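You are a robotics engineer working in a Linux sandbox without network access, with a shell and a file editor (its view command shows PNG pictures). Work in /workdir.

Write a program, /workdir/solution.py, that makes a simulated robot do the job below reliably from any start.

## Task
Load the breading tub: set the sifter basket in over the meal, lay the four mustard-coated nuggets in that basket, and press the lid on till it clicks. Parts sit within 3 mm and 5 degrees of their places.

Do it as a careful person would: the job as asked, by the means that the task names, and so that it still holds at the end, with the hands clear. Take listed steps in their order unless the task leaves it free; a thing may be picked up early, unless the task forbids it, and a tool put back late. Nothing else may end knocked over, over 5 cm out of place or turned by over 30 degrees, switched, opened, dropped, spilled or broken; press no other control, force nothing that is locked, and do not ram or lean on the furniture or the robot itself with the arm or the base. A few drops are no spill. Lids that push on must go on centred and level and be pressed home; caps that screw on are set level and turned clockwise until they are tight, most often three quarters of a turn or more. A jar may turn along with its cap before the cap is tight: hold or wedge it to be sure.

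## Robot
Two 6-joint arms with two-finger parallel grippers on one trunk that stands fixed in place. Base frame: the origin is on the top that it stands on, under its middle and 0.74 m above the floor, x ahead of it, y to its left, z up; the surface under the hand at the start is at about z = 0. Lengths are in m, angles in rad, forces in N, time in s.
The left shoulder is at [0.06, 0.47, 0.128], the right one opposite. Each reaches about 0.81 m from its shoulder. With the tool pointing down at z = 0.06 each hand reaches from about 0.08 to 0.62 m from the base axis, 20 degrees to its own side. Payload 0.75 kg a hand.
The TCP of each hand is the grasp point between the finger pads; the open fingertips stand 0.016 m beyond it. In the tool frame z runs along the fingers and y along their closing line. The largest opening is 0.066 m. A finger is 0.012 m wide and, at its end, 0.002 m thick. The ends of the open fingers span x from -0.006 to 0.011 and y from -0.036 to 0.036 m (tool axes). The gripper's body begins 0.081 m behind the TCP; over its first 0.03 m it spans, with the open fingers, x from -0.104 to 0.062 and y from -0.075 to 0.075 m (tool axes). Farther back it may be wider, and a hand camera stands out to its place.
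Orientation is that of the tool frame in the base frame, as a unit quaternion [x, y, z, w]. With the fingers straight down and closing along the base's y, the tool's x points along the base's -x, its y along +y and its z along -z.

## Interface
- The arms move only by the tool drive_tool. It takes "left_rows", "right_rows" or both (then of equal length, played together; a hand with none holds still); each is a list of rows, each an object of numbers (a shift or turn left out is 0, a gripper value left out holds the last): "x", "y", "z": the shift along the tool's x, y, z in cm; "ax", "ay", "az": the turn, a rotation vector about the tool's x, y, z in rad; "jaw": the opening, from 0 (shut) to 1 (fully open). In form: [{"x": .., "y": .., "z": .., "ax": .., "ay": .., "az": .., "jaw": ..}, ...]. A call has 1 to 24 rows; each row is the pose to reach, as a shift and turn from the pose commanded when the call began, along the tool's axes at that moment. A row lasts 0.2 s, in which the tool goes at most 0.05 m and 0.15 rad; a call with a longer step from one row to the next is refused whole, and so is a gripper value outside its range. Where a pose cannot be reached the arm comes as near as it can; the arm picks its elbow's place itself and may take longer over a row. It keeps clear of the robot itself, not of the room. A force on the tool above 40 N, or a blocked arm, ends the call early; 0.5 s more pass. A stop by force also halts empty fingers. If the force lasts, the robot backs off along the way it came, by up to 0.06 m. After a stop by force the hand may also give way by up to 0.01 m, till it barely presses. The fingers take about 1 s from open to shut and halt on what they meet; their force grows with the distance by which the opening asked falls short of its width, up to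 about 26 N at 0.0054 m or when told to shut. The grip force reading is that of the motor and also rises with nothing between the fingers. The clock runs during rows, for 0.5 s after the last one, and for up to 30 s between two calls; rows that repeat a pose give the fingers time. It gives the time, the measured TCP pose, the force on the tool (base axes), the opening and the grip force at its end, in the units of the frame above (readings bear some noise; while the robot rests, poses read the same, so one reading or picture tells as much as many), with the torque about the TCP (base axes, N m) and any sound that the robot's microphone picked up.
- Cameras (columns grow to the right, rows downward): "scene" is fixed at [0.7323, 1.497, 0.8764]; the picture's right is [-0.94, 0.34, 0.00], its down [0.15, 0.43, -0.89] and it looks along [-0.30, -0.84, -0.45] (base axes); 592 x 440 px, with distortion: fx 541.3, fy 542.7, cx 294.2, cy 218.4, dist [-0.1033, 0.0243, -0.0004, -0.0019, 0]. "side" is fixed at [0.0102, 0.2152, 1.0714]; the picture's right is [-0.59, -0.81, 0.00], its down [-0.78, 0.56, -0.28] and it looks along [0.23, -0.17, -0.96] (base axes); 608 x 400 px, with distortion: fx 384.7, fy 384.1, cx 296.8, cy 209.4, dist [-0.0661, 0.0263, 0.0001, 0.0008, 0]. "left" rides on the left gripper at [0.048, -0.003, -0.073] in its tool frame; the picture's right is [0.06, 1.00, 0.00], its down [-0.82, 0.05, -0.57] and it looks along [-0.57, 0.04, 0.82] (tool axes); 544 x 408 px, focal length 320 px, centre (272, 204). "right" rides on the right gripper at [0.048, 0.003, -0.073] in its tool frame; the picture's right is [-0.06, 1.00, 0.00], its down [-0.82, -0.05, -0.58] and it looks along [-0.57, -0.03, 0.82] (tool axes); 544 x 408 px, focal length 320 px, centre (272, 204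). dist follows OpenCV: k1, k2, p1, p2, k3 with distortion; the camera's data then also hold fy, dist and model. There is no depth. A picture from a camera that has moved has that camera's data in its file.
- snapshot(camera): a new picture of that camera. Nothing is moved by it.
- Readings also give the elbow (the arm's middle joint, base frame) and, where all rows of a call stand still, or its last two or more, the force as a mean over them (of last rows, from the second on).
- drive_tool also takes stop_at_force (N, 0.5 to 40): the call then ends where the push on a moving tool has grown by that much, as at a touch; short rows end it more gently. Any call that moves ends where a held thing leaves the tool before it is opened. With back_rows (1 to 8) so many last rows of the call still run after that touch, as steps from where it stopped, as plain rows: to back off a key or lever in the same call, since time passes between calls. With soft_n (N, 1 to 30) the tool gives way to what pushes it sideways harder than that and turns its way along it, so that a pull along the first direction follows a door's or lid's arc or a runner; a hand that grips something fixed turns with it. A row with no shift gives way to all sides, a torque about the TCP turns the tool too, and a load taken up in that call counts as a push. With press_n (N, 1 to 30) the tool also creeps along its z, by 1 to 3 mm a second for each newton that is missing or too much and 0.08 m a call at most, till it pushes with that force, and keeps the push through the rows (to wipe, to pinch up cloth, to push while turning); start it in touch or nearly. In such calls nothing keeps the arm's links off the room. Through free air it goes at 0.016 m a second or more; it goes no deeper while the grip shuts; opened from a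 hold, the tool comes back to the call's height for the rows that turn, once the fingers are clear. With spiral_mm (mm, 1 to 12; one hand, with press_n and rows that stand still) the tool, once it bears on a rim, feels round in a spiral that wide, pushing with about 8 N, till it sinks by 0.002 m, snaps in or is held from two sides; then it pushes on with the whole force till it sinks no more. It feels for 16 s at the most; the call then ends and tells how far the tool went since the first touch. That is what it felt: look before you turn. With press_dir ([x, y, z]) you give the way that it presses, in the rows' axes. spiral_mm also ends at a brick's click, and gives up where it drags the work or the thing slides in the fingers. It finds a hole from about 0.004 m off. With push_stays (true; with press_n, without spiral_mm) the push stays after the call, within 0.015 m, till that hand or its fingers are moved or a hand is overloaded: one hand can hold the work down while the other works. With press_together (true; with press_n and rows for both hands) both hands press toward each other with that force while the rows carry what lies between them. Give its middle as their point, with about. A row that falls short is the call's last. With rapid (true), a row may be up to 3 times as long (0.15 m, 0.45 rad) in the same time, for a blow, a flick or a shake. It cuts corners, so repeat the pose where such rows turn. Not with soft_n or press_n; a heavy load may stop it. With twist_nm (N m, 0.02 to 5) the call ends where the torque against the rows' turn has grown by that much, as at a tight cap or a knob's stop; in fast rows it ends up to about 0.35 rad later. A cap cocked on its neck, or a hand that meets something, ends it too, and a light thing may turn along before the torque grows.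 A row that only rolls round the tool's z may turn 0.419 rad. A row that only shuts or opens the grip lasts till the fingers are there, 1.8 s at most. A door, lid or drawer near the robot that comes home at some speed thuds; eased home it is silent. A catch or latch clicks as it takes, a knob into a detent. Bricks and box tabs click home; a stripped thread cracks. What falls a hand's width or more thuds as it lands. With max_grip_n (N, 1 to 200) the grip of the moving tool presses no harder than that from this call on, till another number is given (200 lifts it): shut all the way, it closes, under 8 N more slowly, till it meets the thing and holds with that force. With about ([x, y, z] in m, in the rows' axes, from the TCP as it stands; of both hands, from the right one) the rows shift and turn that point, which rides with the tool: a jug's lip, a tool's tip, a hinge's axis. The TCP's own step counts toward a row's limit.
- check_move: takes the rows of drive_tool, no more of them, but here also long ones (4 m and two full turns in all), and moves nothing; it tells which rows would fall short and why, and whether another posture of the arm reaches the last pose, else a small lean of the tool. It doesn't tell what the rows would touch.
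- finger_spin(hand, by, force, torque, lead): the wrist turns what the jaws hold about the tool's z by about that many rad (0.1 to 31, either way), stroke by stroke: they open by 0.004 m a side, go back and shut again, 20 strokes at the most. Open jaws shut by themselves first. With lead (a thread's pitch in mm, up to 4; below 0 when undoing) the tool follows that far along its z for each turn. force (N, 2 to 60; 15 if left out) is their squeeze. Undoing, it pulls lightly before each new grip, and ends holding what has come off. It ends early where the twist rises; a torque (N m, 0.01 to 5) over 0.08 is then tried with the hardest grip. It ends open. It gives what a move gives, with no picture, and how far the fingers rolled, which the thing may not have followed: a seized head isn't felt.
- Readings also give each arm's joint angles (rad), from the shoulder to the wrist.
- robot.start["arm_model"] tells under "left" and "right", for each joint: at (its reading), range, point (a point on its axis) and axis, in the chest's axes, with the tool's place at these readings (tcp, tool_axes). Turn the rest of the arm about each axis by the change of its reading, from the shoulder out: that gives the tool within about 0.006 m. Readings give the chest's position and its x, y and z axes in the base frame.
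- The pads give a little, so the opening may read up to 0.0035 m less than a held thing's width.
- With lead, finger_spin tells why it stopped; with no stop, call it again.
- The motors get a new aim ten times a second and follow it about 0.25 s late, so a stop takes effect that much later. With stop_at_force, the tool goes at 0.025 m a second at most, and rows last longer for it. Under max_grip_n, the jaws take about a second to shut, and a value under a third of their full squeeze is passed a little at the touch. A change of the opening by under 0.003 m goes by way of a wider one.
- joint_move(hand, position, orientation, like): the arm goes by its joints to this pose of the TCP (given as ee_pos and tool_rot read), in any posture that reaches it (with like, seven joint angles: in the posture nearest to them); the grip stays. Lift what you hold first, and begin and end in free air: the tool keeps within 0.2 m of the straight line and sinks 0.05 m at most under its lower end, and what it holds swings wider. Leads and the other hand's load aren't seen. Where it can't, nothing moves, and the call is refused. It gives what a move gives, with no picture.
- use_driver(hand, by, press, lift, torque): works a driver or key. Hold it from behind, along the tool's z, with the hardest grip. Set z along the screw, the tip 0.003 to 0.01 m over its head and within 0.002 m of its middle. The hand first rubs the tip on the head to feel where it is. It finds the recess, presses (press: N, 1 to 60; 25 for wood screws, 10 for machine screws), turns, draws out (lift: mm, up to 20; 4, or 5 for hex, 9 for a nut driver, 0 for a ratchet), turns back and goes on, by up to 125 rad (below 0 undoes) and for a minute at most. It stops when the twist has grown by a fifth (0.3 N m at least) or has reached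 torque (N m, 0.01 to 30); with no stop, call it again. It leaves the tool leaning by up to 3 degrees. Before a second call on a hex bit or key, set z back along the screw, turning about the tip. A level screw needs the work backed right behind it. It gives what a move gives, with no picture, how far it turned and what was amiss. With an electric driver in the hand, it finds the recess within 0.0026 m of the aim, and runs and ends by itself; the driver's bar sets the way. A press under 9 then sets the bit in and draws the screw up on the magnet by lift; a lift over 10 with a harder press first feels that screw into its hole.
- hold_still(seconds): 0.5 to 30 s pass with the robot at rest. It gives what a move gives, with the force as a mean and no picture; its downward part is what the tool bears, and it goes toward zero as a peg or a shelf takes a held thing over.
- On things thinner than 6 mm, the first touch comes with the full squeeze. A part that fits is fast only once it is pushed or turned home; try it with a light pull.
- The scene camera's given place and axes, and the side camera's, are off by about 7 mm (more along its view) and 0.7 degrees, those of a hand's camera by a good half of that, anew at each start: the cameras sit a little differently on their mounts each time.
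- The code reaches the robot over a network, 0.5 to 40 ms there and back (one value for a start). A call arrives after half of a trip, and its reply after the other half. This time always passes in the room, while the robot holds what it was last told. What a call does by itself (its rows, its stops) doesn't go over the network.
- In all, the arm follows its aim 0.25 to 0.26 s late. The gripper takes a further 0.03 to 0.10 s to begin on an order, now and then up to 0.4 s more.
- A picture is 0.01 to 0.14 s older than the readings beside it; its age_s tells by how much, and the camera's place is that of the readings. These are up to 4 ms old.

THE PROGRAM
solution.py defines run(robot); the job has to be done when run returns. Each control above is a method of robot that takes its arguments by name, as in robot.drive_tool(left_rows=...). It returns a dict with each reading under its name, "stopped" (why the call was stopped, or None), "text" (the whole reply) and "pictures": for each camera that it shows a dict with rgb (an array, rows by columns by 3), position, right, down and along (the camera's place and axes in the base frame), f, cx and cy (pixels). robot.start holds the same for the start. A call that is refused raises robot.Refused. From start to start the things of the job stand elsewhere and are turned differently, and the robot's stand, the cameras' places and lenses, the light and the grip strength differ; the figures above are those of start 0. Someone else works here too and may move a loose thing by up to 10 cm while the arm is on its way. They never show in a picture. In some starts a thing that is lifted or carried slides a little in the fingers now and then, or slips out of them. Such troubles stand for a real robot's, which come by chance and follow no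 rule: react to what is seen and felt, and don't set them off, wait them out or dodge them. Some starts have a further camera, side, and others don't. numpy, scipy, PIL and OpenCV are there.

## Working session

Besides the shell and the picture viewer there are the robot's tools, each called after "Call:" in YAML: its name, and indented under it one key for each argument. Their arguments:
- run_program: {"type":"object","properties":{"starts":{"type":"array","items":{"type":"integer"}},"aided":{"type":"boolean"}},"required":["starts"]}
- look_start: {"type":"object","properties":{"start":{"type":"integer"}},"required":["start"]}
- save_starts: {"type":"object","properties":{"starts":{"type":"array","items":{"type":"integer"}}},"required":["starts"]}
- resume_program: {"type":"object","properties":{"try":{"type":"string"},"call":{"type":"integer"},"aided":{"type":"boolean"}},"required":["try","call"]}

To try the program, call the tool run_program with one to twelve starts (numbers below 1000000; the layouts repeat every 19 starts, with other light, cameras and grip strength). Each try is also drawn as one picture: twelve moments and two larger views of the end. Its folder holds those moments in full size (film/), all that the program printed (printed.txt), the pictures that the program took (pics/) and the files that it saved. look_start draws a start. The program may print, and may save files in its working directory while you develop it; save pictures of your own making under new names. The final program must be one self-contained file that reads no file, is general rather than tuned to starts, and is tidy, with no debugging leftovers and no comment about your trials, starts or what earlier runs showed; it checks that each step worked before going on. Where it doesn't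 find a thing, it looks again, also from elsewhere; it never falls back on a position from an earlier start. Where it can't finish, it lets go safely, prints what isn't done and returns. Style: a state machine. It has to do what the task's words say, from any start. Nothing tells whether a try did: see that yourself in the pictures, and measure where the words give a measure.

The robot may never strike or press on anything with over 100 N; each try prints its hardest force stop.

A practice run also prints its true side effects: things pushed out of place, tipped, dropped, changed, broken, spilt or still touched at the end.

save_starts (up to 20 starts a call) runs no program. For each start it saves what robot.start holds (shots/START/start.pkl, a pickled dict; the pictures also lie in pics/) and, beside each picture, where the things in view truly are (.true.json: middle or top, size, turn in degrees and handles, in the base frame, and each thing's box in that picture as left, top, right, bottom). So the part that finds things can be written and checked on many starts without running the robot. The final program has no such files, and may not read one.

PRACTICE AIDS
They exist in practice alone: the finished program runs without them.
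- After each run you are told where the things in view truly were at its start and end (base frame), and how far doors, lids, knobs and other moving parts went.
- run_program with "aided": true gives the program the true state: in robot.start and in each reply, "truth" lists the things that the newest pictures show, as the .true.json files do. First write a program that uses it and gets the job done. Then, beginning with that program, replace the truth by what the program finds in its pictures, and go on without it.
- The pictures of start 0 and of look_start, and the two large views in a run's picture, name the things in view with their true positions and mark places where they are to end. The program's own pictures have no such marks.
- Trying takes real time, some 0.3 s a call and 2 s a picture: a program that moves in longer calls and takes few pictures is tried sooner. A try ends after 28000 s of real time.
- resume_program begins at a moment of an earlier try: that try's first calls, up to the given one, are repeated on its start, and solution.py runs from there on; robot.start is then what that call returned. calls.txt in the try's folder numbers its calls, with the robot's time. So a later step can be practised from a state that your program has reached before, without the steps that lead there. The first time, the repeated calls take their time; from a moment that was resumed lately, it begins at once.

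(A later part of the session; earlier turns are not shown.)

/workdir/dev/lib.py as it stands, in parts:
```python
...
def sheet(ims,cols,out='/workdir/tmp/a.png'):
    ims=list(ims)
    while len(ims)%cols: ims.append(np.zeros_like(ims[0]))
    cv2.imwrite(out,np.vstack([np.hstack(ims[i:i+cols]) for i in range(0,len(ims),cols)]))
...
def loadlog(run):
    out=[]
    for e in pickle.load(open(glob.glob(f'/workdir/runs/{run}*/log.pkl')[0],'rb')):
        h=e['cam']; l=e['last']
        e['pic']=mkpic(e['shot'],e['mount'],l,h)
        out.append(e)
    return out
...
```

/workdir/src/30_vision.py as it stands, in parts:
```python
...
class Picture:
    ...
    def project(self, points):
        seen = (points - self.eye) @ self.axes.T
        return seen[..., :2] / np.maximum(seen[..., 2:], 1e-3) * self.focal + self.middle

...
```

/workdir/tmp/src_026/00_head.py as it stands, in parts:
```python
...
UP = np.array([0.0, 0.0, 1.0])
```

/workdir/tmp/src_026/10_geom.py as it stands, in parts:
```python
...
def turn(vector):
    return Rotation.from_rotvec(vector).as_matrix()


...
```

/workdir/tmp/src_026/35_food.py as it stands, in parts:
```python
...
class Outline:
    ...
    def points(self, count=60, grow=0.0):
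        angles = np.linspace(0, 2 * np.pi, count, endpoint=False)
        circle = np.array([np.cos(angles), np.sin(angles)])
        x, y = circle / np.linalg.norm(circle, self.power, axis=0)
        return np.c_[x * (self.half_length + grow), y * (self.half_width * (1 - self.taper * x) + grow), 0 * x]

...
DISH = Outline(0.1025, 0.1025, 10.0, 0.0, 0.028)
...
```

```bash
cd /workdir && for s in 101 103; do echo == $s; cut -c1-210 runs/027_start$s/trace.txt | grep -v press | head -230 | tail -190; done
```

```text
== 101
RECOVER t=100 cpu 16
ASSESS t=109 cpu 16
   [25] tub [312.6 -74.5  -2.8] 0.91 ['basket'] [ 0.3 -1.1 -0.7] tilt 2.1 true [ 1. -2. 38.] 0 laid []
TAKE_NUGGET t=114 cpu 16
   [26] nuggets_outside ['[ 314.5 -320. ] 150 s1.23', '[ 310.  -258.5] 105 s1.13']
   [26] dish [ 311. -304.] 3 s0.57
   [27] nuggets_outside ['[ 313.5 -320. ] 145 s1.32', '[ 308.5 -259. ] 105 s1.19']
   [27] refit [ 309.5 -302.5] 3 s0.40
   [27] grasp right [ 319.6 -324.3   25.7] head -35 lean [-8.   5.6] open 66 clear 7.3 cost 0.8
   [28] close_in ['[ 312.5 -325. ] 145 s1.21']
   [29] close_in ['[ 309.5 -324. ] 142 s1.27']
   [29] lower right short 0.0 miss [1.8 0.  1.6] [ 2.1 -1.   2.4]
   [29] grip right 32.5 9.7
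LAY_NUGGET t=145 cpu 21
   [30] look_past_nugget ['[1. 2.] 7 s0.79']
   [30] place [-16.5  44.1  32.4] head 150 lean [7.1 3.8] open 44 clear 7.3 cost 1.5
   [31] look_past_nugget ['[-3.  0.] 3 s0.82']
   [31] lay_nugget basket [314.8 -77.8  36.2] tilt 2.3 s0.85 n240
   [31] place [-16.2  42.6  32.3] head 150 lean [7.1 3.8] open 44 clear 7.6 cost 1.7
   [32] look_past_nugget ['[-3.  0.] 3 s0.82']
   [32] follow [313.9 -76.5  36.7] tilt 2.3 s0.67 n151
   [32] place [-16.2  42.5  32.3] head 151 lean [7.1 3.9] open 44 clear 7.5 cost 1.8
   [32] lower right short 0.0 miss [-0.6 -0.8 -0.1] [0.1 0.  2.4]
ASSESS t=176 cpu 23
   [33] tub [312.7 -75.2  -3. ] 0.89 ['basket'] [ 0.4 -1.2 -0.7] tilt 2.0 true [ 1. -2. 38.] 0 laid ['44@104 s0.91']
TAKE_NUGGET t=181 cpu 24
   [34] nuggets_outside ['[ 310.  -258.5] 105 s1.09']
   [34] dish [ 311. -304.] 3 s0.59
   [35] nuggets_outside ['[ 312.  -257.5] 105 s1.09']
   [35] refit [ 312.5 -304. ] 5 s0.61
   [35] grasp right [ 312.6 -259.6   26.6] head 105 lean [-2.5  9.4] open 66 clear 23.1 cost 0.5
   [36] close_in ['[ 312.  -261.5] 105 s1.07']
   [37] close_in ['[ 310.  -260.5] 105 s1.02']
   [37] lower right short 0.0 miss [ 0.5  0.3 -0.5] [ 0.5 -0.3  2.7]
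   [37] grip right 34.0 9.8
LAY_NUGGET t=206 cpu 28
   [38] look_past_nugget ['[0. 1.] 3 s1.01']
   [38] place [-42.7 -10.9  30.3] head 45 lean [2.8 2.8] open 45 clear 5.2 cost 1.8
   [39] look_past_nugget ['[-2.  0.] -3 s0.95']
   [39] lay_nugget basket [312.5 -74.2  37.2] tilt 2.1 s0.84 n278
   [39] place [-42.7 -10.9  30.3] head 45 lean [2.8 2.8] open 44 clear 5.0 cost 2.0
   [40] look_past_nugget ['[-1.  2.] 7 s0.97']
   [40] follow [310.7 -74.   37.4] tilt 2.1 s0.68 n225
   [40] place [-42.7 -10.9  30.3] head 45 lean [2.8 2.8] open 44 clear 5.0 cost 2.0
   [40] lower right short 0.0 miss [-0.1  0.3  1.1] [0.2 0.7 3.1]
ASSESS t=232 cpu 31
   [41] tub [313.3 -75.7  -1.6] 0.90 ['basket'] [ 0.7 -1.  -0.6] tilt 1.5 true [ 1. -2. 38.] 0 laid ['46@-165 s1.04', '43@105 s0.91']
TAKE_NUGGET t=233 cpu 32
   [42] nuggets_outside []
   [42] dish [ 311.  -305.5] 3 s0.55
   [43] nuggets_outside ['[ 182.5 -388.5] 110 s1.77']
   [43] refit [ 305.  -296.5] 3 s0.48
   [43] grasp right [ 186.4 -387.1   18.7] head 20 lean [-9.2 -3.3] open 66 clear 12.0 cost 6.8
   [44] close_in ['[ 183.5 -389.5] 110 s1.04']
   [45] close_in ['[ 181.5 -388.5] 113 s1.06']
   [45] lower right short 0.0 miss [ 0.1  1.5 -0.7] [ 1.7 -0.5  2.2]
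   [45] grip right 58.9 6.0
   [45] slide [-40.5  70.1   0. ]
   [45]   slid 10 [ 151.9 -329.7   17.3] aim [ 154.  -323.9   20.6] w 58.9 [-1.3 -6.6  2.6]
   [45]   slid 3 [ 143.7 -314.1   17.8] aim [ 144.8 -308.8   21.7] w 58.9 [-0.6 -2.8  0. ]
   [45]   slid 3 [ 143.  -313.    17.8] aim [ 144.8 -308.8   21.7] w 66.1 [-0.8 -2.6  0.3]
   [45]   slid 5 [ 141.  -313.9   76.2] aim [ 144.7 -309.3   81.8] w 66.1 [ 0.3  0.  -4. ]
   [45]   slid 7 [ 139.9 -314.5  155.9] aim [ 142.  -310.3  165.2] w 66.1 [ 1.8 -0.9 -3.4]
TAKE_NUGGET t=269 cpu 36
   [46] nuggets_outside []
   [46] dish [ 303.5 -275.5] -9 s0.58
   [47] nuggets_outside ['[ 141.  -313.4] 110 s1.77']
   [47] refit [ 299. -259.] -7 s0.55
   [47] grasp right [ 140.5 -312.    20.7] head 110 lean [ 3.3 -9.2] open 48 clear 7.9 cost 0.9
   [48] close_in ['[ 142.  -311.4] 110 s0.97']
   [49] close_in ['[ 140.  -313.4] 113 s0.99']
   [49] lower right short 0.0 miss [-0.7  0.8  0.1] [-0.5  0.7  2.3]
   [49] grip right 34.2 9.8
LAY_NUGGET t=291 cpu 40
   [50] look_past_nugget ['[2. 0.] -3 s0.85']
   [50] place [42.1 11.5 28.9] head -29 lean [-4.8 10.6] open 45 clear 6.4 cost 1.5
   [51] look_past_nugget ['[ 1. -1.] -3 s0.90']
   [51] lay_nugget basket [316.  -81.7  32.7] tilt 2.5 s0.81 n202
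   [51] place [42.1 11.5 28.9] head -29 lean [-4.7 10.6] open 45 clear 6.5 cost 1.5
   [52] look_past_nugget ['[ 0. -1.] 3 s0.93']
   [52] follow [313.5 -83.1  32.3] tilt 2.6 s0.80 n166
   [52] place [42.1 11.5 28.9] head -29 lean [-4.7 10.6] open 45 clear 6.5 cost 1.5
   [52] lower right short 0.0 miss [-1.2 -0.7 -1. ] [-0.3 -0.3  1.1]
ASSESS t=320 cpu 43
   [53] tub [313.2 -74.7  -3. ] 0.88 ['basket'] [ 0.7 -1.2 -0.6] tilt 0.9 true [ 0. -2. 38.] 0 laid ['45@-164 s1.00', '46@15 s0.92', '44@106 s0.91']
TAKE_BASKET t=325 cpu 44
   [54] watch_tub basket [311.8 -91.   47.6] tilt 1.8 s0.86 n401
   [54] watched [310.7 -91.    9.6] tilt 1.8 27
   [55] take_round basket [317.7 -75.1  38. ] tilt 3.3 s0.87 n329
   [56] take_round basket [315.1 -77.3  36.4] tilt 2.8 s0.77 n267
   [56] lower right short 0.0 miss [0.8 1.  1.9] [0.8 0.7 3. ]
   [56] grip right 22.3 33.0
SET_BASKET t=348 cpu 45
   [56] skewed
   [57] basket seen [ 1.7  1.1 37. ] tilt 0.3 s0.84 true [ 1. -3. 38.] 0
   [58] basket seen [-1.7 -0.1 38.6] tilt 0.4 s0.84 true [-2. -3. 38.] 1
   [59] basket seen [-1.8  1.4 41.3] tilt 0.6 s0.82 true [-3.  0. 41.] 1
   [60] basket seen [-1.8  1.7 39.7] tilt 0.3 s0.85 true [-2.  0. 40.] 0
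   [61] basket seen [-2.8  1.2 42.2] tilt 0.2 s0.85 true [-3.  0. 43.] 0
   [62] basket seen [-2.1  0.3 40.1] tilt 0.3 s0.84 true [-2. -1. 40.] 0
   [63] basket seen [-3.3  0.1 37.7] tilt 0.3 s0.84 true [-3. -2. 38.] 0
ASSESS t=362 cpu 47
   [64] tub [312.  -76.   -2.5] 0.83 ['basket'] [-2.7 -2.2 -0.6] tilt 0.7 true [-3. -2. 38.] 0 laid ['46@-165 s1.02', '46@15 s0.93', '45@106 s0.90']
TAKE_BASKET t=368 cpu 48
   [65] watch_tub basket [306.8 -92.7  46.9] tilt 1.7 s0.84 n397
   [65] watched [309.2 -91.6   8.8] tilt 1.7 27
   [66] take_round basket [312.9 -78.1  37.2] tilt 2.7 s0.79 n304
   [67] take_round basket [310.3 -78.9  36.3] tilt 2.9 s0.75 n271
   [67] lower right short 0.0 miss [-0.1  0.1  0.4] [1.8 0.8 2.4]
   [67] grip right 21.3 33.1
SET_BASKET t=391 cpu 48
   [68] basket seen [-3.6 -1.7 37.8] tilt 0.1 s0.83 true [-4. -1. 38.] 0
   [69] basket seen [-0.7  1.3 40.4] tilt 0.5 s0.85 true [-1.  1. 40.] 0
   [70] basket seen [ 0.2  0.5 40.2] tilt 0.3 s0.85 true [ 0.  1. 40.] 0
   [71] basket seen [-1.4  1.1 38.2] tilt 0.4 s0.82 true [-1.  1. 38.] 0
   [72] basket seen [-1.7  1.  38.1] tilt 0.2 s0.83 true [-2.  1. 38.] 0
   [73] basket seen [-0.8  0.4 37.9] tilt 0.3 s0.82 true [-1.  0. 38.] 0
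ASSESS t=404 cpu 50
   [74] tub [312.2 -76.5  -2.4] 0.86 ['basket'] [-0.3  0.1 -0.5] tilt 0.8 true [-1.  0. 38.] 0 laid ['46@-165 s1.02', '45@14 s0.93', '44@106 s0.92']
TAKE_NUGGET t=410 cpu 51
   [75] nuggets_outside ['[259. -71.] -120 s1.13', '[353.5 -44. ] 165 s1.02', '[280.   -0.5] 75 s0.77']
   [75] dish [ 305.  -275.5] -9 s0.54
   [76] nuggets_outside []
   [77] nuggets_outside []
   [78] nuggets_outside []
   [79] nuggets_outside ['[247.5 -78.5] -75 s1.03', '[363.  -48.5] -45 s0.92']
   [80] nuggets_outside ['[152.  20.] 75 s1.64', '[ 365.  -116.5] 165 s1.04', '[312.5 -80.5] -30 s1.01', '[ 260. -157.] -75 s0.91']
   [81] nuggets_outside ['[148.  25.] 75 s1.89']
   [81] refit [ 303.5 -284.5] -10 s0.22
   [81] grasp right [153.6  31.9  24.7] head 52 lean [-11.4  -3.5] open 66 clear 12.4 cost 4.7
   [82] close_in ['[154.  40.] 80 s1.13']
   [83] close_in ['[153.  38.] 80 s1.07']
   [83] lower right short 0.0 miss [ 1.8 -0.  -1.5] [ 4.  10.8 -1.7]
   [83] grip right 0.1 23.2
!! TAKE_NUGGET: the fingers missed the nugget
RECOVER t=464 cpu 59
ASSESS t=475 cpu 59
   [84] tub [313.3 -75.7  -2.8] 0.90 ['basket'] [-0.2  0.1 -0.6] tilt 0.9 true [-1.  0. 38.] 0 laid ['46@-165 s1.00', '46@15 s0.93', '44@106 s0.90']
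TAKE_NUGGET t=477 cpu 60
   [85] nuggets_outside ['[139.  23.] 50 s1.90']
   [85] refit [ 302. -289.] -11 s0.15
   [85] grasp left [143.2  25.8  24.3] head 27 lean [-14.2 -15. ] open 66 clear 9.8 cost 17.8
   [86] close_in ['[141.  24.] 50 s1.22']
   [87] close_in ['[142.  25.] 50 s1.22']
   [87] lower left short 0.0 miss [-1.3 -0.2  1.1] [-0.8  0.3  2.8]
   [87] grip left 34.0 10.3
LAY_NUGGET t=513 cpu 65
   [88] look_past_nugget ['[-3. -1.] 7 s1.09']
   [88] place [ 11.9 -41.   33.6] head 59 lean [  7.  -26.9] open 44 clear -0.5 cost 12.0
   [89] look_past_nugget ['[ 0. -1.] 7 s0.96']
   [89] lay_nugget basket [305.9 -88.9  41.2] tilt 2.3 s0.84 n177
   [89] place [  4.  -37.9  33.4] head 60 lean [  6.8 -27.1] open 44 clear -1.2 cost 14.5
   [90] look_past_nugget ['[ 1. -1.] 7 s0.95']
   [90] follow [306.7 -87.8  40.7] tilt 2.2 s0.75 n152
   [90] place [ 10.2 -37.5  33.4] head 62 lean [  7.  -27.1] open 44 clear -1.7 cost 14.6
   [90] lower left short 9.8 miss [-1.2 -3.2  9.8] [ 0.3 -1.3  7. ]
ASSESS t=542 cpu 71
   [91] tub [313.4 -74.8  -2.7] 0.78 ['basket'] [ 0.5  0.4 -0.8] tilt 1.5 true [ 0.  0. 38.] 0 laid ['48@-74 s1.04', '46@-165 s1.03', '46@15 s0.92', '44@106 s0.91']
TAKE_BASKET t=551 cpu 76
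   [92] watch_tub basket [310.8 -90.7  47.5] tilt 1.7 s0.83 n375
   [92] watched [309.9 -92.2   9.5] tilt 1.7 27
   [93] take_round basket [316.8 -75.4  37.5] tilt 3.0 s0.84 n280
   [94] take_round basket [314.4 -77.1  36.3] tilt 3.0 s0.74 n233
   [94] lower right short 0.0 miss [-1.5  0.2  0.1] [-0.8 -0.2  1.1]
   [94] grip right 20.7 33.4
SET_BASKET t=578 cpu 77
   [95] basket seen [-0.1  1.4 37.3] tilt 0.2 s0.85 true [ 0.  1. 38.] 0
   [96] basket seen [-0.9  0.9 37.7] tilt 0.3 s0.83 true [ 0.  0. 38.] 0
ASSESS t=586 cpu 77
   [97] tub [312.  -76.2  -2.9] 0.83 ['basket'] [ 0.   0.2 -0.4] tilt 1.0 true [ 0.  0. 38.] 0 laid ['48@-74 s1.05', '46@-165 s1.03', '45@14 s0.95', '44@106 s0.91']
TAKE_LID t=591 cpu 82
   [98] locate lid [287.7 455.1  10.4] tilt 2.6 s1.00 n92
   [99] take_round lid [286.5 456.6  12.2] tilt 1.9 s1.00 n71
   [100] take_round lid [286.1 457.9  10.6] tilt 1.6 s1.00 n64
   [100] lower left short 0.0 miss [ 1.5 -0.1  0.7] [ 0.4 -2.   4.3]
   [100] grip left 31.5 33.5
SET_LID t=615 cpu 83
   [101] watch_tub basket [313.3 -75.   44. ] tilt 3.4 s0.72 n342
   [101] watched [315.5 -75.9   6.1] tilt 3.4 24
   [102] lid seen [  5.5  15.8 124.3] tilt 2.7 s0.77 true [  5.  12. 124.] 2
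   [103] lid seen [  1.4  -1.9 105.2] tilt 0.5 s0.95 true [  0.  -3. 108.] 0
   [104] lid seen [  1.2  -1.7 101.2] tilt 0.2 s0.89 true [  0.  -2. 103.] 1
   [105] lid seen [ 0.5 -2.1 96.2] tilt 0.3 s0.96 true [-1. -3. 97.] 1
   [106] lid seen [-0.  -2.4 87.5] tilt 2.0 s0.91 true [-1. -3. 88.] 1
   [107] lid seen [ 0.8 -1.6 86.7] tilt 2.2 s0.92 true [ 0. -3. 87.] 1
PRESS_LID t=644 cpu 92
   [107] heard snap stopped None
ASSESS t=659 cpu 92
   [108] tub [313.1 -76.6  -3.9] 0.00 ['lid', 'basket'] [ 0.   0.2 -0.4] tilt 1.0 true [ 0.  1. 38.] 0 laid ['48@-74 s1.05', '46@-165 s1.03', '45@14 s0.95', '44@106 s0.91']
WITHDRAW t=666 cpu 98
== 103
   [4] locate basket [242.  212.6  11.4] tilt 2.1 s0.97 n556
   [5] take_round basket [240.2 206.    5.2] tilt 3.7 s0.87 n412
   [6] take_round basket [238.5 199.6   5.6] tilt 3.6 s0.81 n387
   [6] lower left short 0.0 miss [ 0.3  0.3 -0.2] [-0.6 -0.1  2.6]
   [6] grip left 21.9 30.9
SET_BASKET t=36 cpu 5
   [7] watch_tub tub [269.2 -50.2   6.1] tilt 1.2 s0.74 n185
   [7] watched [269.2 -50.2   6.1] tilt 1.2 27
   [8] basket seen [ -8.    4.8 123.4] tilt 5.7 s0.90 true [ -9.   8. 113.] 6
   [9] basket seen [ -1.4  -1.4 104.4] tilt 0.3 s0.89 true [ -2.  -1. 105.] 0
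   [10] basket seen [-1.  -1.  97.1] tilt 0.1 s0.91 true [-2. -1. 98.] 0
   [11] basket seen [ 0.4 -0.  87.6] tilt 0.1 s0.91 true [ 0.  0. 88.] 0
   [12] basket seen [ 0.4  0.4 70.1] tilt 0.0 s0.93 true [ 0.  1. 71.] 0
   [13] basket seen [-0.  -2.1 54. ] tilt 0.5 s0.93 true [-1. -2. 54.] 0
   [14] basket seen [-0.1 -1.7 47.1] tilt 0.2 s0.91 true [-1. -1. 48.] 0
   [15] basket seen [-1.2 -0.9 39.6] tilt 0.2 s0.92 true [-2. -1. 40.] 0
   [16] basket seen [-1.1 -0.7 38.9] tilt 0.1 s0.91 true [-2.  0. 39.] 0
   [17] basket seen [-0.1 -1.1 41.2] tilt 0.1 s0.93 true [-1. -1. 42.] 0
   [18] basket seen [-0.9  0.2 37.5] tilt 0.5 s0.91 true [-2.  0. 38.] 0
ASSESS t=71 cpu 7
   [19] tub [270.6 -51.5  -0. ] 0.88 ['basket'] [-1.4 -0.1 -0.8] tilt 1.7 true [-2.  0. 38.] 0 laid []
TAKE_NUGGET t=78 cpu 8
   [20] nuggets_outside ['[ 334.  -456.5] 15 s1.81', '[ 118.  -228.5] 165 s1.70', '[ 440.5 -314. ] 105 s1.48', '[ 358.  -231.5] 0 s1.32']
   [20] dish [ 305. -292.] 2 s0.73
   [21] nuggets_outside ['[ 335.5 -456.5] 15 s1.80', '[ 440.5 -314. ] 105 s1.59', '[ 356.5 -233. ] 0 s1.26']
   [21] dish [ 305.  -293.5] 2 s0.64
   [22] nuggets_outside ['[ 337.5 -465.5] 20 s1.90']
   [22] refit [ 306.5 -299.5] 1 s0.33
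   [22] grasp right [ 337.2 -465.6   20.5] head 20 lean [-0.  0.] open 66 clear 13.0 cost 0.0
   [23] close_in ['[ 337.5 -468.5] 20 s1.09']
   [24] close_in ['[ 336.5 -469.5] 20 s1.08']
   [24] lower right short 0.0 miss [0.7 0.9 0.5] [ 0.8 -0.3  2.6]
   [24] grip right 33.8 11.4
LAY_NUGGET t=104 cpu 13
   [25] look_past_nugget ['[-4. -1.] -7 s0.76']
   [25] place [-38.7 -10.4  27.3] head 60 lean [-0.  0.] open 44 clear 6.0 cost 1.2
   [26] look_past_nugget ['[ 1. -1.] -7 s0.80']
   [26] lay_nugget basket [270.4 -53.1  37.1] tilt 1.3 s0.76 n301
   [26] place [-39.2 -11.3  27.3] head 60 lean [-0.  0.] open 44 clear 6.8 cost 0.7
   [27] look_past_nugget ['[ 0. -1.] -7 s0.78']
   [27] follow [270.3 -54.5  37.1] tilt 1.4 s0.71 n272
   [27] place [-39.2 -11.3  27.3] head 60 lean [-0.  0.] open 44 clear 6.8 cost 0.7
   [27] lower right short 0.0 miss [0.  0.6 0.7] [0.3 0.7 2.1]
ASSESS t=129 cpu 16
   [28] tub [270.  -51.5  -0.8] 0.95 ['basket'] [-1.3 -0.3 -0.7] tilt 2.1 true [-1.  0. 38.] 0 laid ['41@-163 s0.99']
TAKE_NUGGET t=131 cpu 17
   [29] nuggets_outside ['[ 440.5 -314. ] 105 s1.56', '[ 358. -233.] 0 s1.27', '[215.5 -39.5] -75 s0.96']
   [29] dish [ 305.  -293.5] 2 s0.64
   [30] nuggets_outside ['[ 442.5 -322. ] 105 s1.85', '[ 360.5 -242. ] -10 s0.95']
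   [30] refit [ 305. -301.] 1 s0.61
   [30] grasp right [ 443.5 -322.2   20.9] head 15 lean [8.8 4.7] open 66 clear 7.3 cost 7.3
   [31] close_in ['[ 444.5 -325. ] 105 s1.11']
   [32] close_in ['[ 443.5 -327. ] 105 s1.02']
   [32] lower right short 0.0 miss [ 0.6 -0.4 -0. ] [1.5 0.8 1.9]
   [32] grip right 59.1 6.0
   [32] slide [ 7.5 13.   0. ]
   [32]   slid 4 [ 455.9 -314.6   22.8] aim [ 460.9 -310.1   30.3] w 59.1 [-5.1 -2.   0.9]
   [32]   slid 3 [ 456.1 -314.3   23. ] aim [ 460.9 -310.1   30.3] w 66.0 [-0.1  0.1  1.1]
   [32]   slid 5 [ 457.3 -315.1   83.4] aim [ 463.6 -314.8  101. ] w 66.0 [ 0.6 -0.7 -4. ]
   [32]   slid 6 [ 456.4 -315.7  159.2] aim [ 460.9 -316.3  177.5] w 66.0 [ 1.4  1.5 -3.7]
TAKE_NUGGET t=161 cpu 22
   [33] nuggets_outside ['[ 454.  -300.5] 105 s1.60', '[ 356.5 -233. ] 0 s1.28', '[215.5 -38. ] -75 s0.98']
   [33] dish [ 305.  -293.5] 2 s0.70
   [34] nuggets_outside ['[ 455.  -308.5] 105 s1.76', '[ 361.  -242.5] -10 s1.06']
   [34] refit [ 305. -301.] 1 s0.53
   [34] grasp right [ 455.1 -308.8   20.5] head 105 lean [-0.  0.] open 48 clear 8.0 cost 0.9
   [35] close_in ['[ 455.  -311.5] 105 s1.17']
   [36] close_in ['[ 455.  -313.5] 102 s1.09']
   [36] lower right short 0.0 miss [ 0.7 -0.3  0.8] [ 0.1 -0.2  2. ]
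   [36] grip right 34.4 10.3
LAY_NUGGET t=191 cpu 26
   [37] look_past_nugget ['[1. 0.] 3 s1.01']
   [37] place [42.6 11.8 27.8] head 60 lean [-0.  0.] open 45 clear 5.8 cost 1.1
   [38] look_past_nugget ['[-1.  0.] -3 s0.95']
   [38] lay_nugget basket [270.9 -55.4  37.3] tilt 1.9 s0.85 n282
   [38] place [41.7 12.3 27.8] head 60 lean [-0.  0.] open 45 clear 5.6 cost 1.4
   [39] look_past_nugget ['[-1. -1.] -3 s0.95']
   [39] follow [271.6 -56.3  36.7] tilt 1.8 s0.81 n220
   [39] place [41.7 12.3 27.8] head 60 lean [-0.  0.] open 44 clear 5.7 cost 1.2
   [39] lower right short 0.0 miss [-0.3  0.2  1.4] [ 1.2 -1.3  2.2]
ASSESS t=218 cpu 31
   [40] tub [270.1 -51.5  -0.7] 0.95 ['basket'] [-1.3 -0.2 -0.6] tilt 1.9 true [-1.  0. 38.] 0 laid ['43@15 s1.07', '41@-163 s0.99']
TAKE_NUGGET t=220 cpu 32
   [41] nuggets_outside ['[ 358. -233.] 0 s1.26', '[215.5 -38. ] -75 s0.97']
   [41] dish [ 305.  -293.5] 2 s0.69
   [42] nuggets_outside ['[ 360. -239.] -5 s1.53']
   [42] refit [ 305.  -299.5] 2 s0.76
   [42] grasp right [ 359.7 -239.    25.5] head -5 lean [-0.  0.] open 42 clear 8.3 cost 1.8
   [43] close_in ['[ 360. -242.] -5 s1.54']
   [44] close_in ['[ 360. -244.] -5 s1.54']
   [44] lower right short 0.0 miss [0.4 0.4 0.5] [ 1.  -0.3  3.1]
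   [44] grip right 33.5 11.5
LAY_NUGGET t=243 cpu 36
   [44] heard None stopped stopped in row 5 (right hand): the held thing left the tool; the commanded pose is now the measured one
!! LAY_NUGGET: the right hand was stopped in row 5 (right hand): the held thing left the tool; the commanded pose is now the measured one
RECOVER t=246 cpu 36
ASSESS t=255 cpu 36
   [45] tub [270.  -51.8  -1. ] 0.96 ['basket'] [-1.3 -0.2 -0.7] tilt 1.7 true [-1.  0. 38.] 0 laid ['43@15 s1.07', '41@-163 s1.00']
TAKE_NUGGET t=259 cpu 36
   [46] nuggets_outside ['[ 343. -230.] -15 s1.32', '[215.5 -39.5] -75 s0.99']
   [46] dish [ 305.  -293.5] 2 s0.67
   [47] nuggets_outside ['[ 343. -235.] -10 s1.46']
   [47] refit [ 303.5 -299.5] 1 s0.79
   [47] grasp right [ 344.6 -236.9   28.3] head -10 lean [-8.4  8.5] open 42 clear 5.8 cost 4.3
   [48] close_in ['[ 345. -239.] -10 s1.44']
   [49] close_in ['[ 344. -240.] -10 s1.41']
   [49] lower right short 0.0 miss [1.7 0.2 1.1] [1.2 0.  2.9]
   [49] grip right 31.7 11.5
LAY_NUGGET t=285 cpu 40
   [50] look_past_nugget ['[-2. -1.] 3 s0.81']
   [50] place [-9.6 47.4 34.6] head 60 lean [-7.7  1.1] open 43 clear 5.9 cost 1.4
   [51] look_past_nugget ['[2. 1.] 3 s0.86']
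   [51] lay_nugget basket [270.8 -53.1  36.4] tilt 1.5 s0.71 n195
   [51] place [-10.6  45.7  34.4] head 60 lean [-7.7  1.1] open 43 clear 5.9 cost 1.3
   [52] look_past_nugget ['[1. 2.] 3 s0.87']
   [52] follow [271.6 -54.3  36.1] tilt 1.5 s0.66 n145
   [52] place [-10.6  45.7  34.4] head 60 lean [-7.7  1.1] open 43 clear 6.0 cost 1.3
   [52] lower right short 0.0 miss [0.8 0.3 0.7] [0.3 0.7 1.2]
ASSESS t=313 cpu 46
   [53] tub [270.  -51.7  -0.7] 0.95 ['basket'] [-1.3 -0.2 -0.7] tilt 1.8 true [-1.  0. 38.] 0 laid ['43@15 s1.07', '41@-163 s1.00', '49@104 s0.94']
TAKE_BASKET t=314 cpu 47
   [54] watch_tub basket [283.9 -45.1  30.7] tilt 3.7 s0.86 n390
   [54] watched [286.4 -42.7  -7.2] tilt 3.7 29
   [55] take_round basket [270.3 -53.   38.6] tilt 1.3 s0.82 n329
   [56] take_round basket [270.9 -54.8  37.9] tilt 1.4 s0.74 n295
   [56] lower right short 0.0 miss [1.  1.4 0.5] [0.5 0.8 3.2]
   [56] grip right 20.6 31.2
SET_BASKET t=341 cpu 51
   [56] skewed
   [57] basket seen [-2.4  1.8 38.1] tilt 0.2 s0.83 true [-1. -1. 38.] 0
   [58] basket seen [-0.3 -0.4 41.9] tilt 0.1 s0.82 true [ 1. -3. 42.] 0
   [59] basket seen [ 0.2  0.5 38.2] tilt 0.2 s0.82 true [ 1. -2. 38.] 0
ASSESS t=353 cpu 56
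   [60] tub [270.6 -52.   -0.3] 0.94 ['basket'] [ 1.2 -2.  -0.7] tilt 1.7 true [ 1. -2. 38.] 0 laid ['43@15 s1.04', '41@-163 s1.00', '50@104 s0.94']
TAKE_NUGGET t=359 cpu 57
   [61] nuggets_outside ['[218.5 -41. ] -75 s0.99']
   [61] dish [ 305.  -293.5] 2 s0.67
   [62] nuggets_outside ['[ 113.  -228.5] 165 s1.89']
   [62] refit [ 297.5 -296.5] 2 s0.13
   [62] grasp right [ 113.3 -228.6   20.5] head 165 lean [-0.  0.] open 66 clear 48.4 cost 0.5
   [63] close_in ['[ 115.  -230.5] 165 s1.14']
   [64] close_in ['[ 116.  -231.5] 165 s1.11']
   [64] lower right short 0.0 miss [0.8 0.4 0.8] [-0.4  0.1  2.3]
   [64] grip right 34.0 12.0
LAY_NUGGET t=385 cpu 61
   [65] look_past_nugget ['[-1. -2.] -3 s1.02']
   [65] place [ 11.1 -41.2  27.9] head 75 lean [-0.  0.] open 44 clear 4.9 cost 2.0
   [66] look_past_nugget ['[-1. -2.] 0 s0.95']
   [66] lay_nugget basket [272.4 -56.5  37.9] tilt 1.3 s0.73 n245
   [66] place [ 11.5 -42.7  27.9] head 75 lean [-0.  0.] open 44 clear 5.1 cost 1.7
   [67] look_past_nugget ['[ 2. -3.] -7 s0.97']
   [67] follow [273.1 -57.5  38.2] tilt 1.4 s0.70 n219
   [67] place [ 11.5 -42.7  27.9] head 75 lean [-0.  0.] open 44 clear 5.1 cost 1.7
   [67] lower right short 0.0 miss [ 0.2 -0.9  0.2] [ 0.1 -0.1  1.9]
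ASSESS t=410 cpu 64
   [68] tub [270.4 -52.4  -0.8] 0.93 ['basket'] [ 1.3 -1.8 -0.7] tilt 1.5 true [ 2. -2. 38.] 0 laid ['45@-72 s1.06', '44@16 s1.05', '41@-163 s1.01', '50@104 s0.94']
TAKE_BASKET t=412 cpu 65
   [69] watch_tub basket [286.4 -47.4  31.1] tilt 3.7 s0.85 n363
   [69] watched [286.4 -43.4  -6.8] tilt 3.7 28
   [70] take_round basket [273.1 -55.2  38.4] tilt 1.3 s0.84 n296
   [71] take_round basket [273.8 -57.   38.1] tilt 1.3 s0.73 n250
   [71] lower right short 0.0 miss [ 0.1 -0.5 -0.1] [-0.1  1.2  2.6]
   [71] grip right 21.2 31.0
SET_BASKET t=435 cpu 65
   [72] basket seen [ 1.3 -1.8 37.8] tilt 0.1 s0.82 true [ 2. -3. 38.] 0
   [73] basket seen [ 1.4 -0.  40. ] tilt 0.0 s0.81 true [ 2. -1. 40.] 0
   [74] basket seen [ 0.   0.6 40.4] tilt 0.2 s0.78 true [ 0.  0. 40.] 0
   [75] basket seen [ 0.3 -0.  39.7] tilt 0.2 s0.80 true [ 0. -1. 40.] 0
ASSESS t=448 cpu 70
   [76] tub [270.8 -52.9   0. ] 0.95 ['basket'] [ 0.4 -1.4 -0.7] tilt 1.5 true [ 1. -2. 38.] 0 laid ['46@-74 s1.09', '45@16 s1.03', '41@-163 s1.00', '50@103 s0.95']
TAKE_LID t=453 cpu 75
   [77] locate lid [321.8 485.   15. ] tilt 3.8 s1.00 n111
   [78] take_round lid [320.6 478.9   5.3] tilt 4.4 s1.00 n73
   [79] take_round lid [325.5 473.2   5.2] tilt 4.1 s1.00 n64
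   [79] lower left short 0.0 miss [ 0.3 -0.5  0.8] [ 1.5 -0.7  2.8]
   [79] grip left 31.6 30.7
SET_LID t=478 cpu 76
   [80] watch_tub basket [269.6 -52.6  43.3] tilt 1.1 s0.76 n354
   [80] watched [269.4 -50.6   5.3] tilt 1.1 27
   [81] lid seen [-12.3   3.2 134.2] tilt 4.1 s0.91 true [-11.   4. 126.] 4
   [82] lid seen [  0.5  -0.2 106.6] tilt 0.4 s0.95 true [  1.   0. 107.] 0
   [83] lid seen [  1.5   0.5 100.2] tilt 0.4 s0.97 true [ 2.  0. 99.] 1
   [84] lid seen [ 0.6  0.  98.4] tilt 0.1 s0.98 true [ 1.  0. 98.] 1
   [85] lid seen [-0.1 -0.5 94.3] tilt 0.2 s0.98 true [ 0. -1. 93.] 1
   [86] lid seen [-0.7 -0.1 85.1] tilt 0.2 s0.97 true [ 0.  0. 85.] 0
PRESS_LID t=500 cpu 79
   [86] heard snap stopped None
ASSESS t=513 cpu 79
   [87] tub [270.  -52.3  -2.1] 0.00 ['lid', 'basket'] [ 0.4 -1.4 -0.7] tilt 1.5 true [ 1. -2. 38.] 0 laid ['46@-74 s1.09', '45@16 s1.03', '41@-163 s1.00', '50@103 s0.95']
WITHDRAW t=520 cpu 84
```

View /workdir/runs/027_start103/film.png

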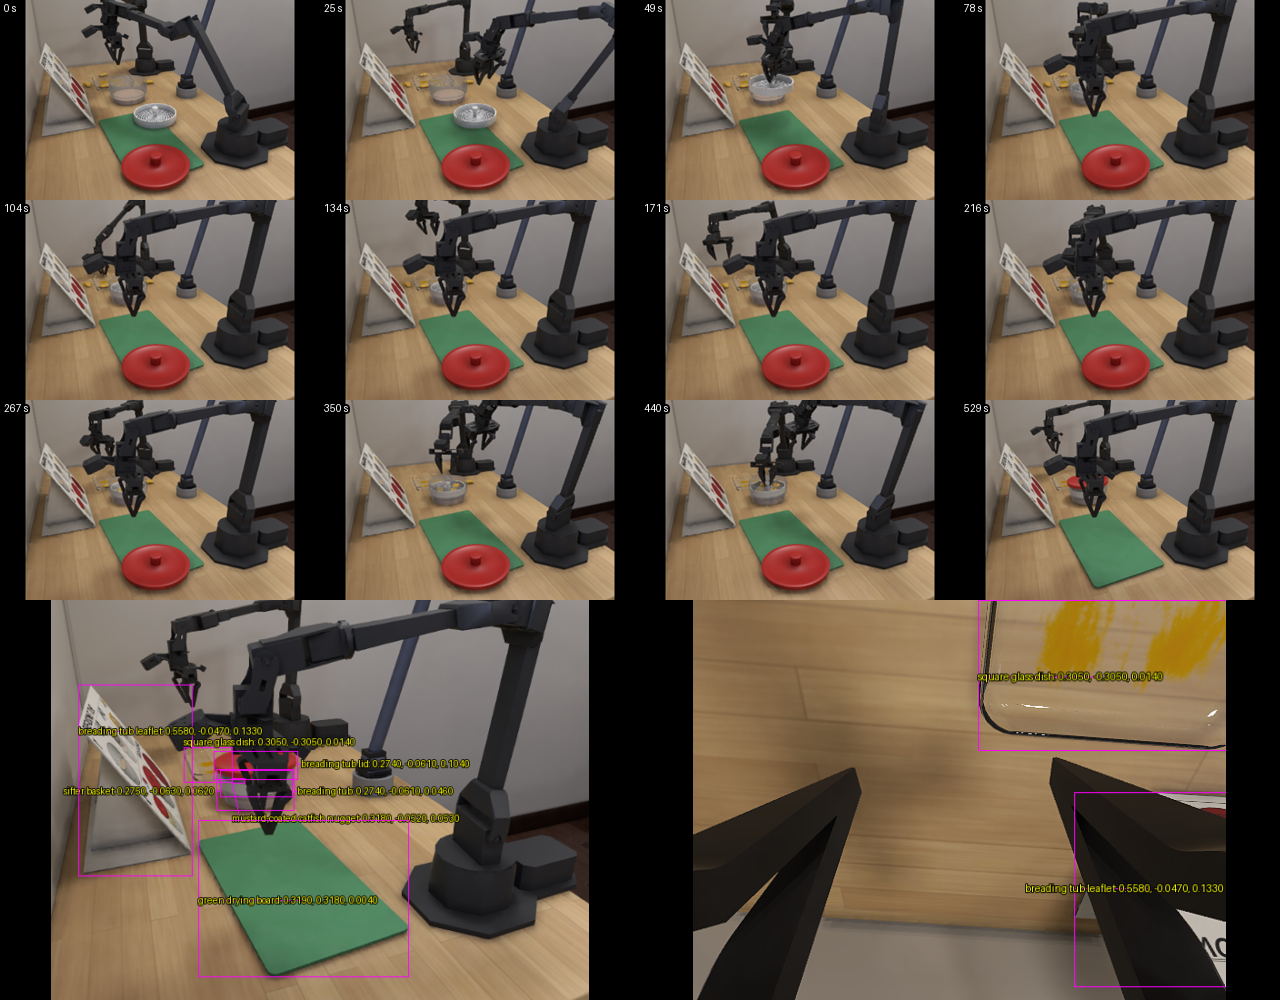

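```bash
cd /workdir && cat dev/lib.py show.py; ls dev; grep -n "SET_BASKET" -A12 runs/027_start104/trace.txt | sed -n 20,90p | cut -c1-200
```

```text
import glob, pickle, json, numpy as np, cv2, time
np.set_printoptions(precision=1,suppress=True,linewidth=170)
exec(''.join(open(f).read() for f in sorted(glob.glob('/workdir/src/*.py'))))
def startpic(d,h,mount=np.zeros(3)):
    return mkpic(d['pictures'][h],mount,d,h)
def mkpic(shot,mount,l,h):
    p=Picture(shot,mount); p.tcp=np.array(l[h+'_ee_pos']); p.frame=Rotation.from_quat(l[h+'_tool_rot']).as_matrix(); return p
def overlay(pic,items,s=1):
    im=cv2.resize(pic.rgb[:,:,::-1].copy(),None,fx=s,fy=s,interpolation=cv2.INTER_CUBIC)
    for rings,pose in items:
        for rg in rings:
            if rg.under: continue
            l,n,e,real=ring_edges(pic,pose,rg,1.5)
            if not len(l): continue
            u=pic.project(pose.foot+l@aligning(UP,pose.axis).T)
            for a,b,r in zip(u,e,real): cv2.circle(im,tuple(((a+.5)*s-.5).round().astype(int)),0 if s==1 else 1,(255,0,0) if r and norm(a-b)<.9 else (0,0,255),-1)
    return im
def sheet(ims,cols,out='/workdir/tmp/a.png'):
    ims=list(ims)
    while len(ims)%cols: ims.append(np.zeros_like(ims[0]))
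    cv2.imwrite(out,np.vstack([np.hstack(ims[i:i+cols]) for i in range(0,len(ims),cols)]))
NAMES={'tub':'breading tub','basket':'sifter basket','lid':'breading tub lid'}
def loadlog(run):
    out=[]
    for e in pickle.load(open(glob.glob(f'/workdir/runs/{run}*/log.pkl')[0],'rb')):
        h=e['cam']; l=e['last']
        e['pic']=mkpic(e['shot'],e['mount'],l,h)
        out.append(e)
    return out
def tfoot(e,name):
    t=[t for t in e['truth'] if t['name']==NAMES[name]]
    return at_height(t[0]['centre'],t[0]['foot_top_z'][0]) if t else None
def label(im,t): im=im.copy(); cv2.putText(im,t,(4,400),0,.5,(0,255,255),1); return im
import sys
exec(open('/workdir/dev/lib.py').read())
L=pickle.load(open(glob.glob(f'/workdir/runs/{sys.argv[1]}*/log.pkl')[0],'rb'))
idx=[int(i) for i in sys.argv[2:]] or range(len(L))
ims=[label(L[i]['shot']['rgb'][:,:,::-1],f"{i} {L[i]['cam']} {L[i]['tag']}") for i in idx]
cols=3 if len(ims)<=9 else 4 if len(ims)<=16 else 6
if cols>3: ims=[cv2.resize(i,None,fx=3/cols,fy=3/cols,interpolation=cv2.INTER_AREA) for i in ims]
sheet(ims,min(cols,len(ims)))
b1.py
base.py
c1.py
c2.py
c3.py
c4.py
cal.py
cal_bl.py
cal_f.py
cal_tub.py
cal_tub2.py
d1.py
d2.py
d3.py
d4.py
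d5.py
d6.py
e1.py
e2.py
e3.py
e4.py
e5.py
ed.py
f1.py
fault.py
g1.py
g2.py
g3.py
h0.py
h1.py
h2.py
h2.sh
h3.py
hook.py
k1.py
kin.py
lib.py
n0.py
n1.py
n2.py
n3.py
n4.py
n5.py
n6.py
p1.py
p_self.py
r1.py
r2.py
r3.py
r4.py
r5.py
s0.py
s1.py
s2.py
s3.py
s4.py
t1.py
t5.py
v1.py
v2.py
v3.py
v4.py
x1.py
138-RECOVER t=348 cpu 48
139-ASSESS t=359 cpu 48
140-   [59] tub [304.2 -33.3   0.7] 0.61 ['basket'] [-0.9  1.5 -0.6] tilt 0.5 true [-1.  2. 38.] 0 laid ['45@106 s1.00', '46@-166 s0.99', '44@9 s0.91']
141-TAKE_NUGGET t=364 cpu 49
142-   [60] nuggets_outside []
143-   [60] dish [ 360.5 -313. ] -2 s0.50
144-   [61] nuggets_outside ['[ 207. -314.] -105 s1.69']
145-   [61] refit [ 362.  -311.5] -1 s0.62
146-   [61] grasp right [ 208.5 -308.5   20.5] head 75 lean [-0.  0.] open 56 clear 7.8 cost 0.3
147-   [62] close_in ['[ 206. -314.] -105 s1.11']
148-   [63] close_in ['[ 204. -312.] -105 s1.10']
149-   [63] lower right short 0.0 miss [ 1.4 -0.4  0.5] [1.7 0.9 3.3]
--
170:SET_BASKET t=442 cpu 61
171-   [71] basket seen [-1.8  1.8 37.9] tilt 0.1 s0.81 true [-1.  2. 38.] 0
172-   [72] basket seen [-1.1 -0.  39.8] tilt 0.2 s0.83 true [-1.  0. 39.] 0
173-   [73] basket seen [-0.6 -0.2 38.1] tilt 0.2 s0.81 true [ 0.  0. 38.] 0
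174-ASSESS t=451 cpu 62
175-   [74] tub [304.4 -33.5   0.4] 0.65 ['basket'] [-0.5 -0.5 -0.5] tilt 1.0 true [ 0.  0. 38.] 0 laid ['45@106 s1.01', '46@-166 s0.99', '44@9 s0.92', '43@-71 s0.82']
176-TAKE_LID t=456 cpu 67
177-   [75] locate lid [309.6 446.1  12.4] tilt 2.6 s1.00 n120
178-   [76] take_round lid [313.  440.7   6.5] tilt 4.4 s1.00 n73
179-   [77] take_round lid [315.8 441.5   6. ] tilt 4.4 s1.00 n62
180-   [77] lower left short 0.0 miss [1.1 0.7 1.4] [1.1 0.7 2.1]
181-   [77] grip left 31.8 33.0
182-SET_LID t=479 cpu 68
```

```bash
cd /workdir && sed -n 125,139p runs/027_start104/trace.txt | cut -c1-200; cat dev/d5.py | head -40; echo ----; cat dev/d6.py | head -40
cat > dev/d7.py <<'E'
import sys
exec(open('/workdir/dev/lib.py').read())
L=loadlog(sys.argv[1]); ims=[]
for i,d in ((42,(311,-305.5,3)),(43,(305,-296.5,3)),(44,(305,-296.5,3))):
    p=L[i]['pic']; im=cv2.resize(p.rgb[:,:,::-1].copy(),None,fx=1.3,fy=1.3)
    pts=np.array([d[0]/1e3,d[1]/1e3,DISH.height])+DISH.points(200)@turn(UP*np.radians(d[2])).T
    for u in p.project(pts): cv2.circle(im,tuple(np.int32(np.clip(u*1.3,-999,9999))),1,(255,0,0),-1)
    ims.append(im)
sheet(ims,2)
E
python dev/d7.py 027_start101
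```

```text
   [53] tub [305.5 -34.1   0.2] 0.60 ['basket'] [ 1.2 -0.3 -0.7] tilt 1.4 true [ 1. -1. 38.] 0 laid ['46@104 s1.01', '45@-168 s0.98', '44@13 s0.86']
TAKE_BASKET t=324 cpu 46
   [54] watch_tub basket [302.4 -17.8  31. ] tilt 2.4 s0.88 n420
   [54] watched [299.8 -16.9  -6.9] tilt 2.4 24
   [55] take_round basket [305.3 -33.5  37.3] tilt 0.9 s0.82 n274
   [56] take_round basket [303.7 -32.4  36.9] tilt 0.9 s0.75 n254
   [56] lower right short 0.0 miss [-0.5  0.9  0. ] [-0.6 -2.3  1.2]
   [56] grip right 20.8 32.7
SET_BASKET t=346 cpu 47
   [56] skewed
   [57] basket seen [ 1.4 -2.  38.9] tilt 0.3 s0.84 true [ 0.  0. 38.] 0
   [58] basket seen [-0.9  0.7 41.9] tilt 0.1 s0.83 true [-2.  2. 41.] 0
!! SET_BASKET: the tub has moved
RECOVER t=348 cpu 48
ASSESS t=359 cpu 48
exec(open('/workdir/dev/lib.py').read())
import sys
E=pickle.load(open('tmp/dish.pkl','rb')); half=int(sys.argv[1]); out=[]
E=[e for e in E if not (e[0]=='013_start53' and e[1]>48)]
for run,i,shot,mount,c,yaw in E[half::2]:
    picture=Picture(shot,mount); centre=picture.on_plane([272,100],0.0); H=0.2
    if apart(centre,c)>.22: continue
    cell, headings = 0.0015, np.arange(-0.78, 0.78, 0.03)
    grid, pixels = picture.plan_view(at_height(centre, DISH.height), H + 0.125, cell)
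    shade = picture.sample(cv2.GaussianBlur(np.log(picture.rgb[..., 0] + np.float32(8)), (0, 0), 0.6), pixels)
    shown=ndimage.binary_erosion(picture.shows(pixels), iterations=3).astype(np.float32)
    near=(np.linalg.norm((grid-c)[...,:2],axis=-1)<0.022); row=[run,i,round(picture.eye[2],2),round(apart(centre,c),2)]
    for sat,sig in ((.04,1.0),(.08,1.0),(.04,1.4)):
        xx,yy,xy=(ndimage.gaussian_filter(shade,sig,order=o)*sig**2 for o in ((0,2),(2,0),(1,1)))
        f=xx-yy+2j*xy; s=np.abs(f); dark=np.clip((xx+yy)/(s+1e-6),0,1)
        f=f/(s+sat)*dark*shown
        R=[]
        for t in headings:
            st=cv2.GaussianBlur(DISH.stencil(t,cell,0),(0,0),1.5); gy,gx=np.gradient(st); k=(gx+1j*gy)**2; k/=np.abs(k).sum()
            R.append(2*(cv2.filter2D(f.real.astype(np.float32),-1,k.real.astype(np.float32),borderType=0)+cv2.filter2D(f.imag.astype(np.float32),-1,k.imag.astype(np.float32),borderType=0)))
        S=np.max(R,0); row.append((S[near].max(),S[~near].max()))
    out.append(row)
pickle.dump(out,open(f'tmp/d4_{half}.pkl','wb'))
----
exec(open('/workdir/dev/lib.py').read())
rng=np.random.default_rng(0)
for run in sorted(glob.glob('/workdir/runs/01[2-9]*')):
    L=loadlog(run.split('/')[-1])
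    for i,e in enumerate(L):
        d=[t for t in e['truth'] or [] if 'dish' in t['name']]
        if d: D=Spot(at_height(d[0]['centre'],0),wrap(4*np.radians(d[0]['yaw']))/4,1)
        if e['tag']=='take_nugget view' and not ('013_start53' in run and i>48):
            pic=e['pic']; c=pic.on_plane([272,100],0.0)
            if pic.eye[2]>.3:
                f=find_dish(pic,c,.16); print(run[-11:],i,'wide',apart(c,D.foot).__round__(2),f and ((f.foot-D.foot)[:2]*1e3,round(np.degrees(f.heading-D.heading)),round(f.score,2))); continue
            N=[n for n in find_nuggets(pic,at_height(c,.0025),.08)]
            T=[np.array(t['centre']) for t in e['truth'] if 'nugget' in t['name']]
            if not N: continue
            n=N[0]; t=min(T,key=lambda t:apart(t,n.foot))
            if beyond_rim(t,D)>.07: continue
            r=[refit_dish(pic,Spot(D.foot+at_height(n.foot-t+rng.normal(0,.006,3),0),D.heading+rng.normal(0,.03),1),n.foot) for k in range(3)]
            print(run[-11:],i,'   true gap %.0f'%(beyond_rim(t,D)*1e3),'err',np.array([beyond_rim(n.foot,f)-beyond_rim(t,D) for f in r])*1e3)
```

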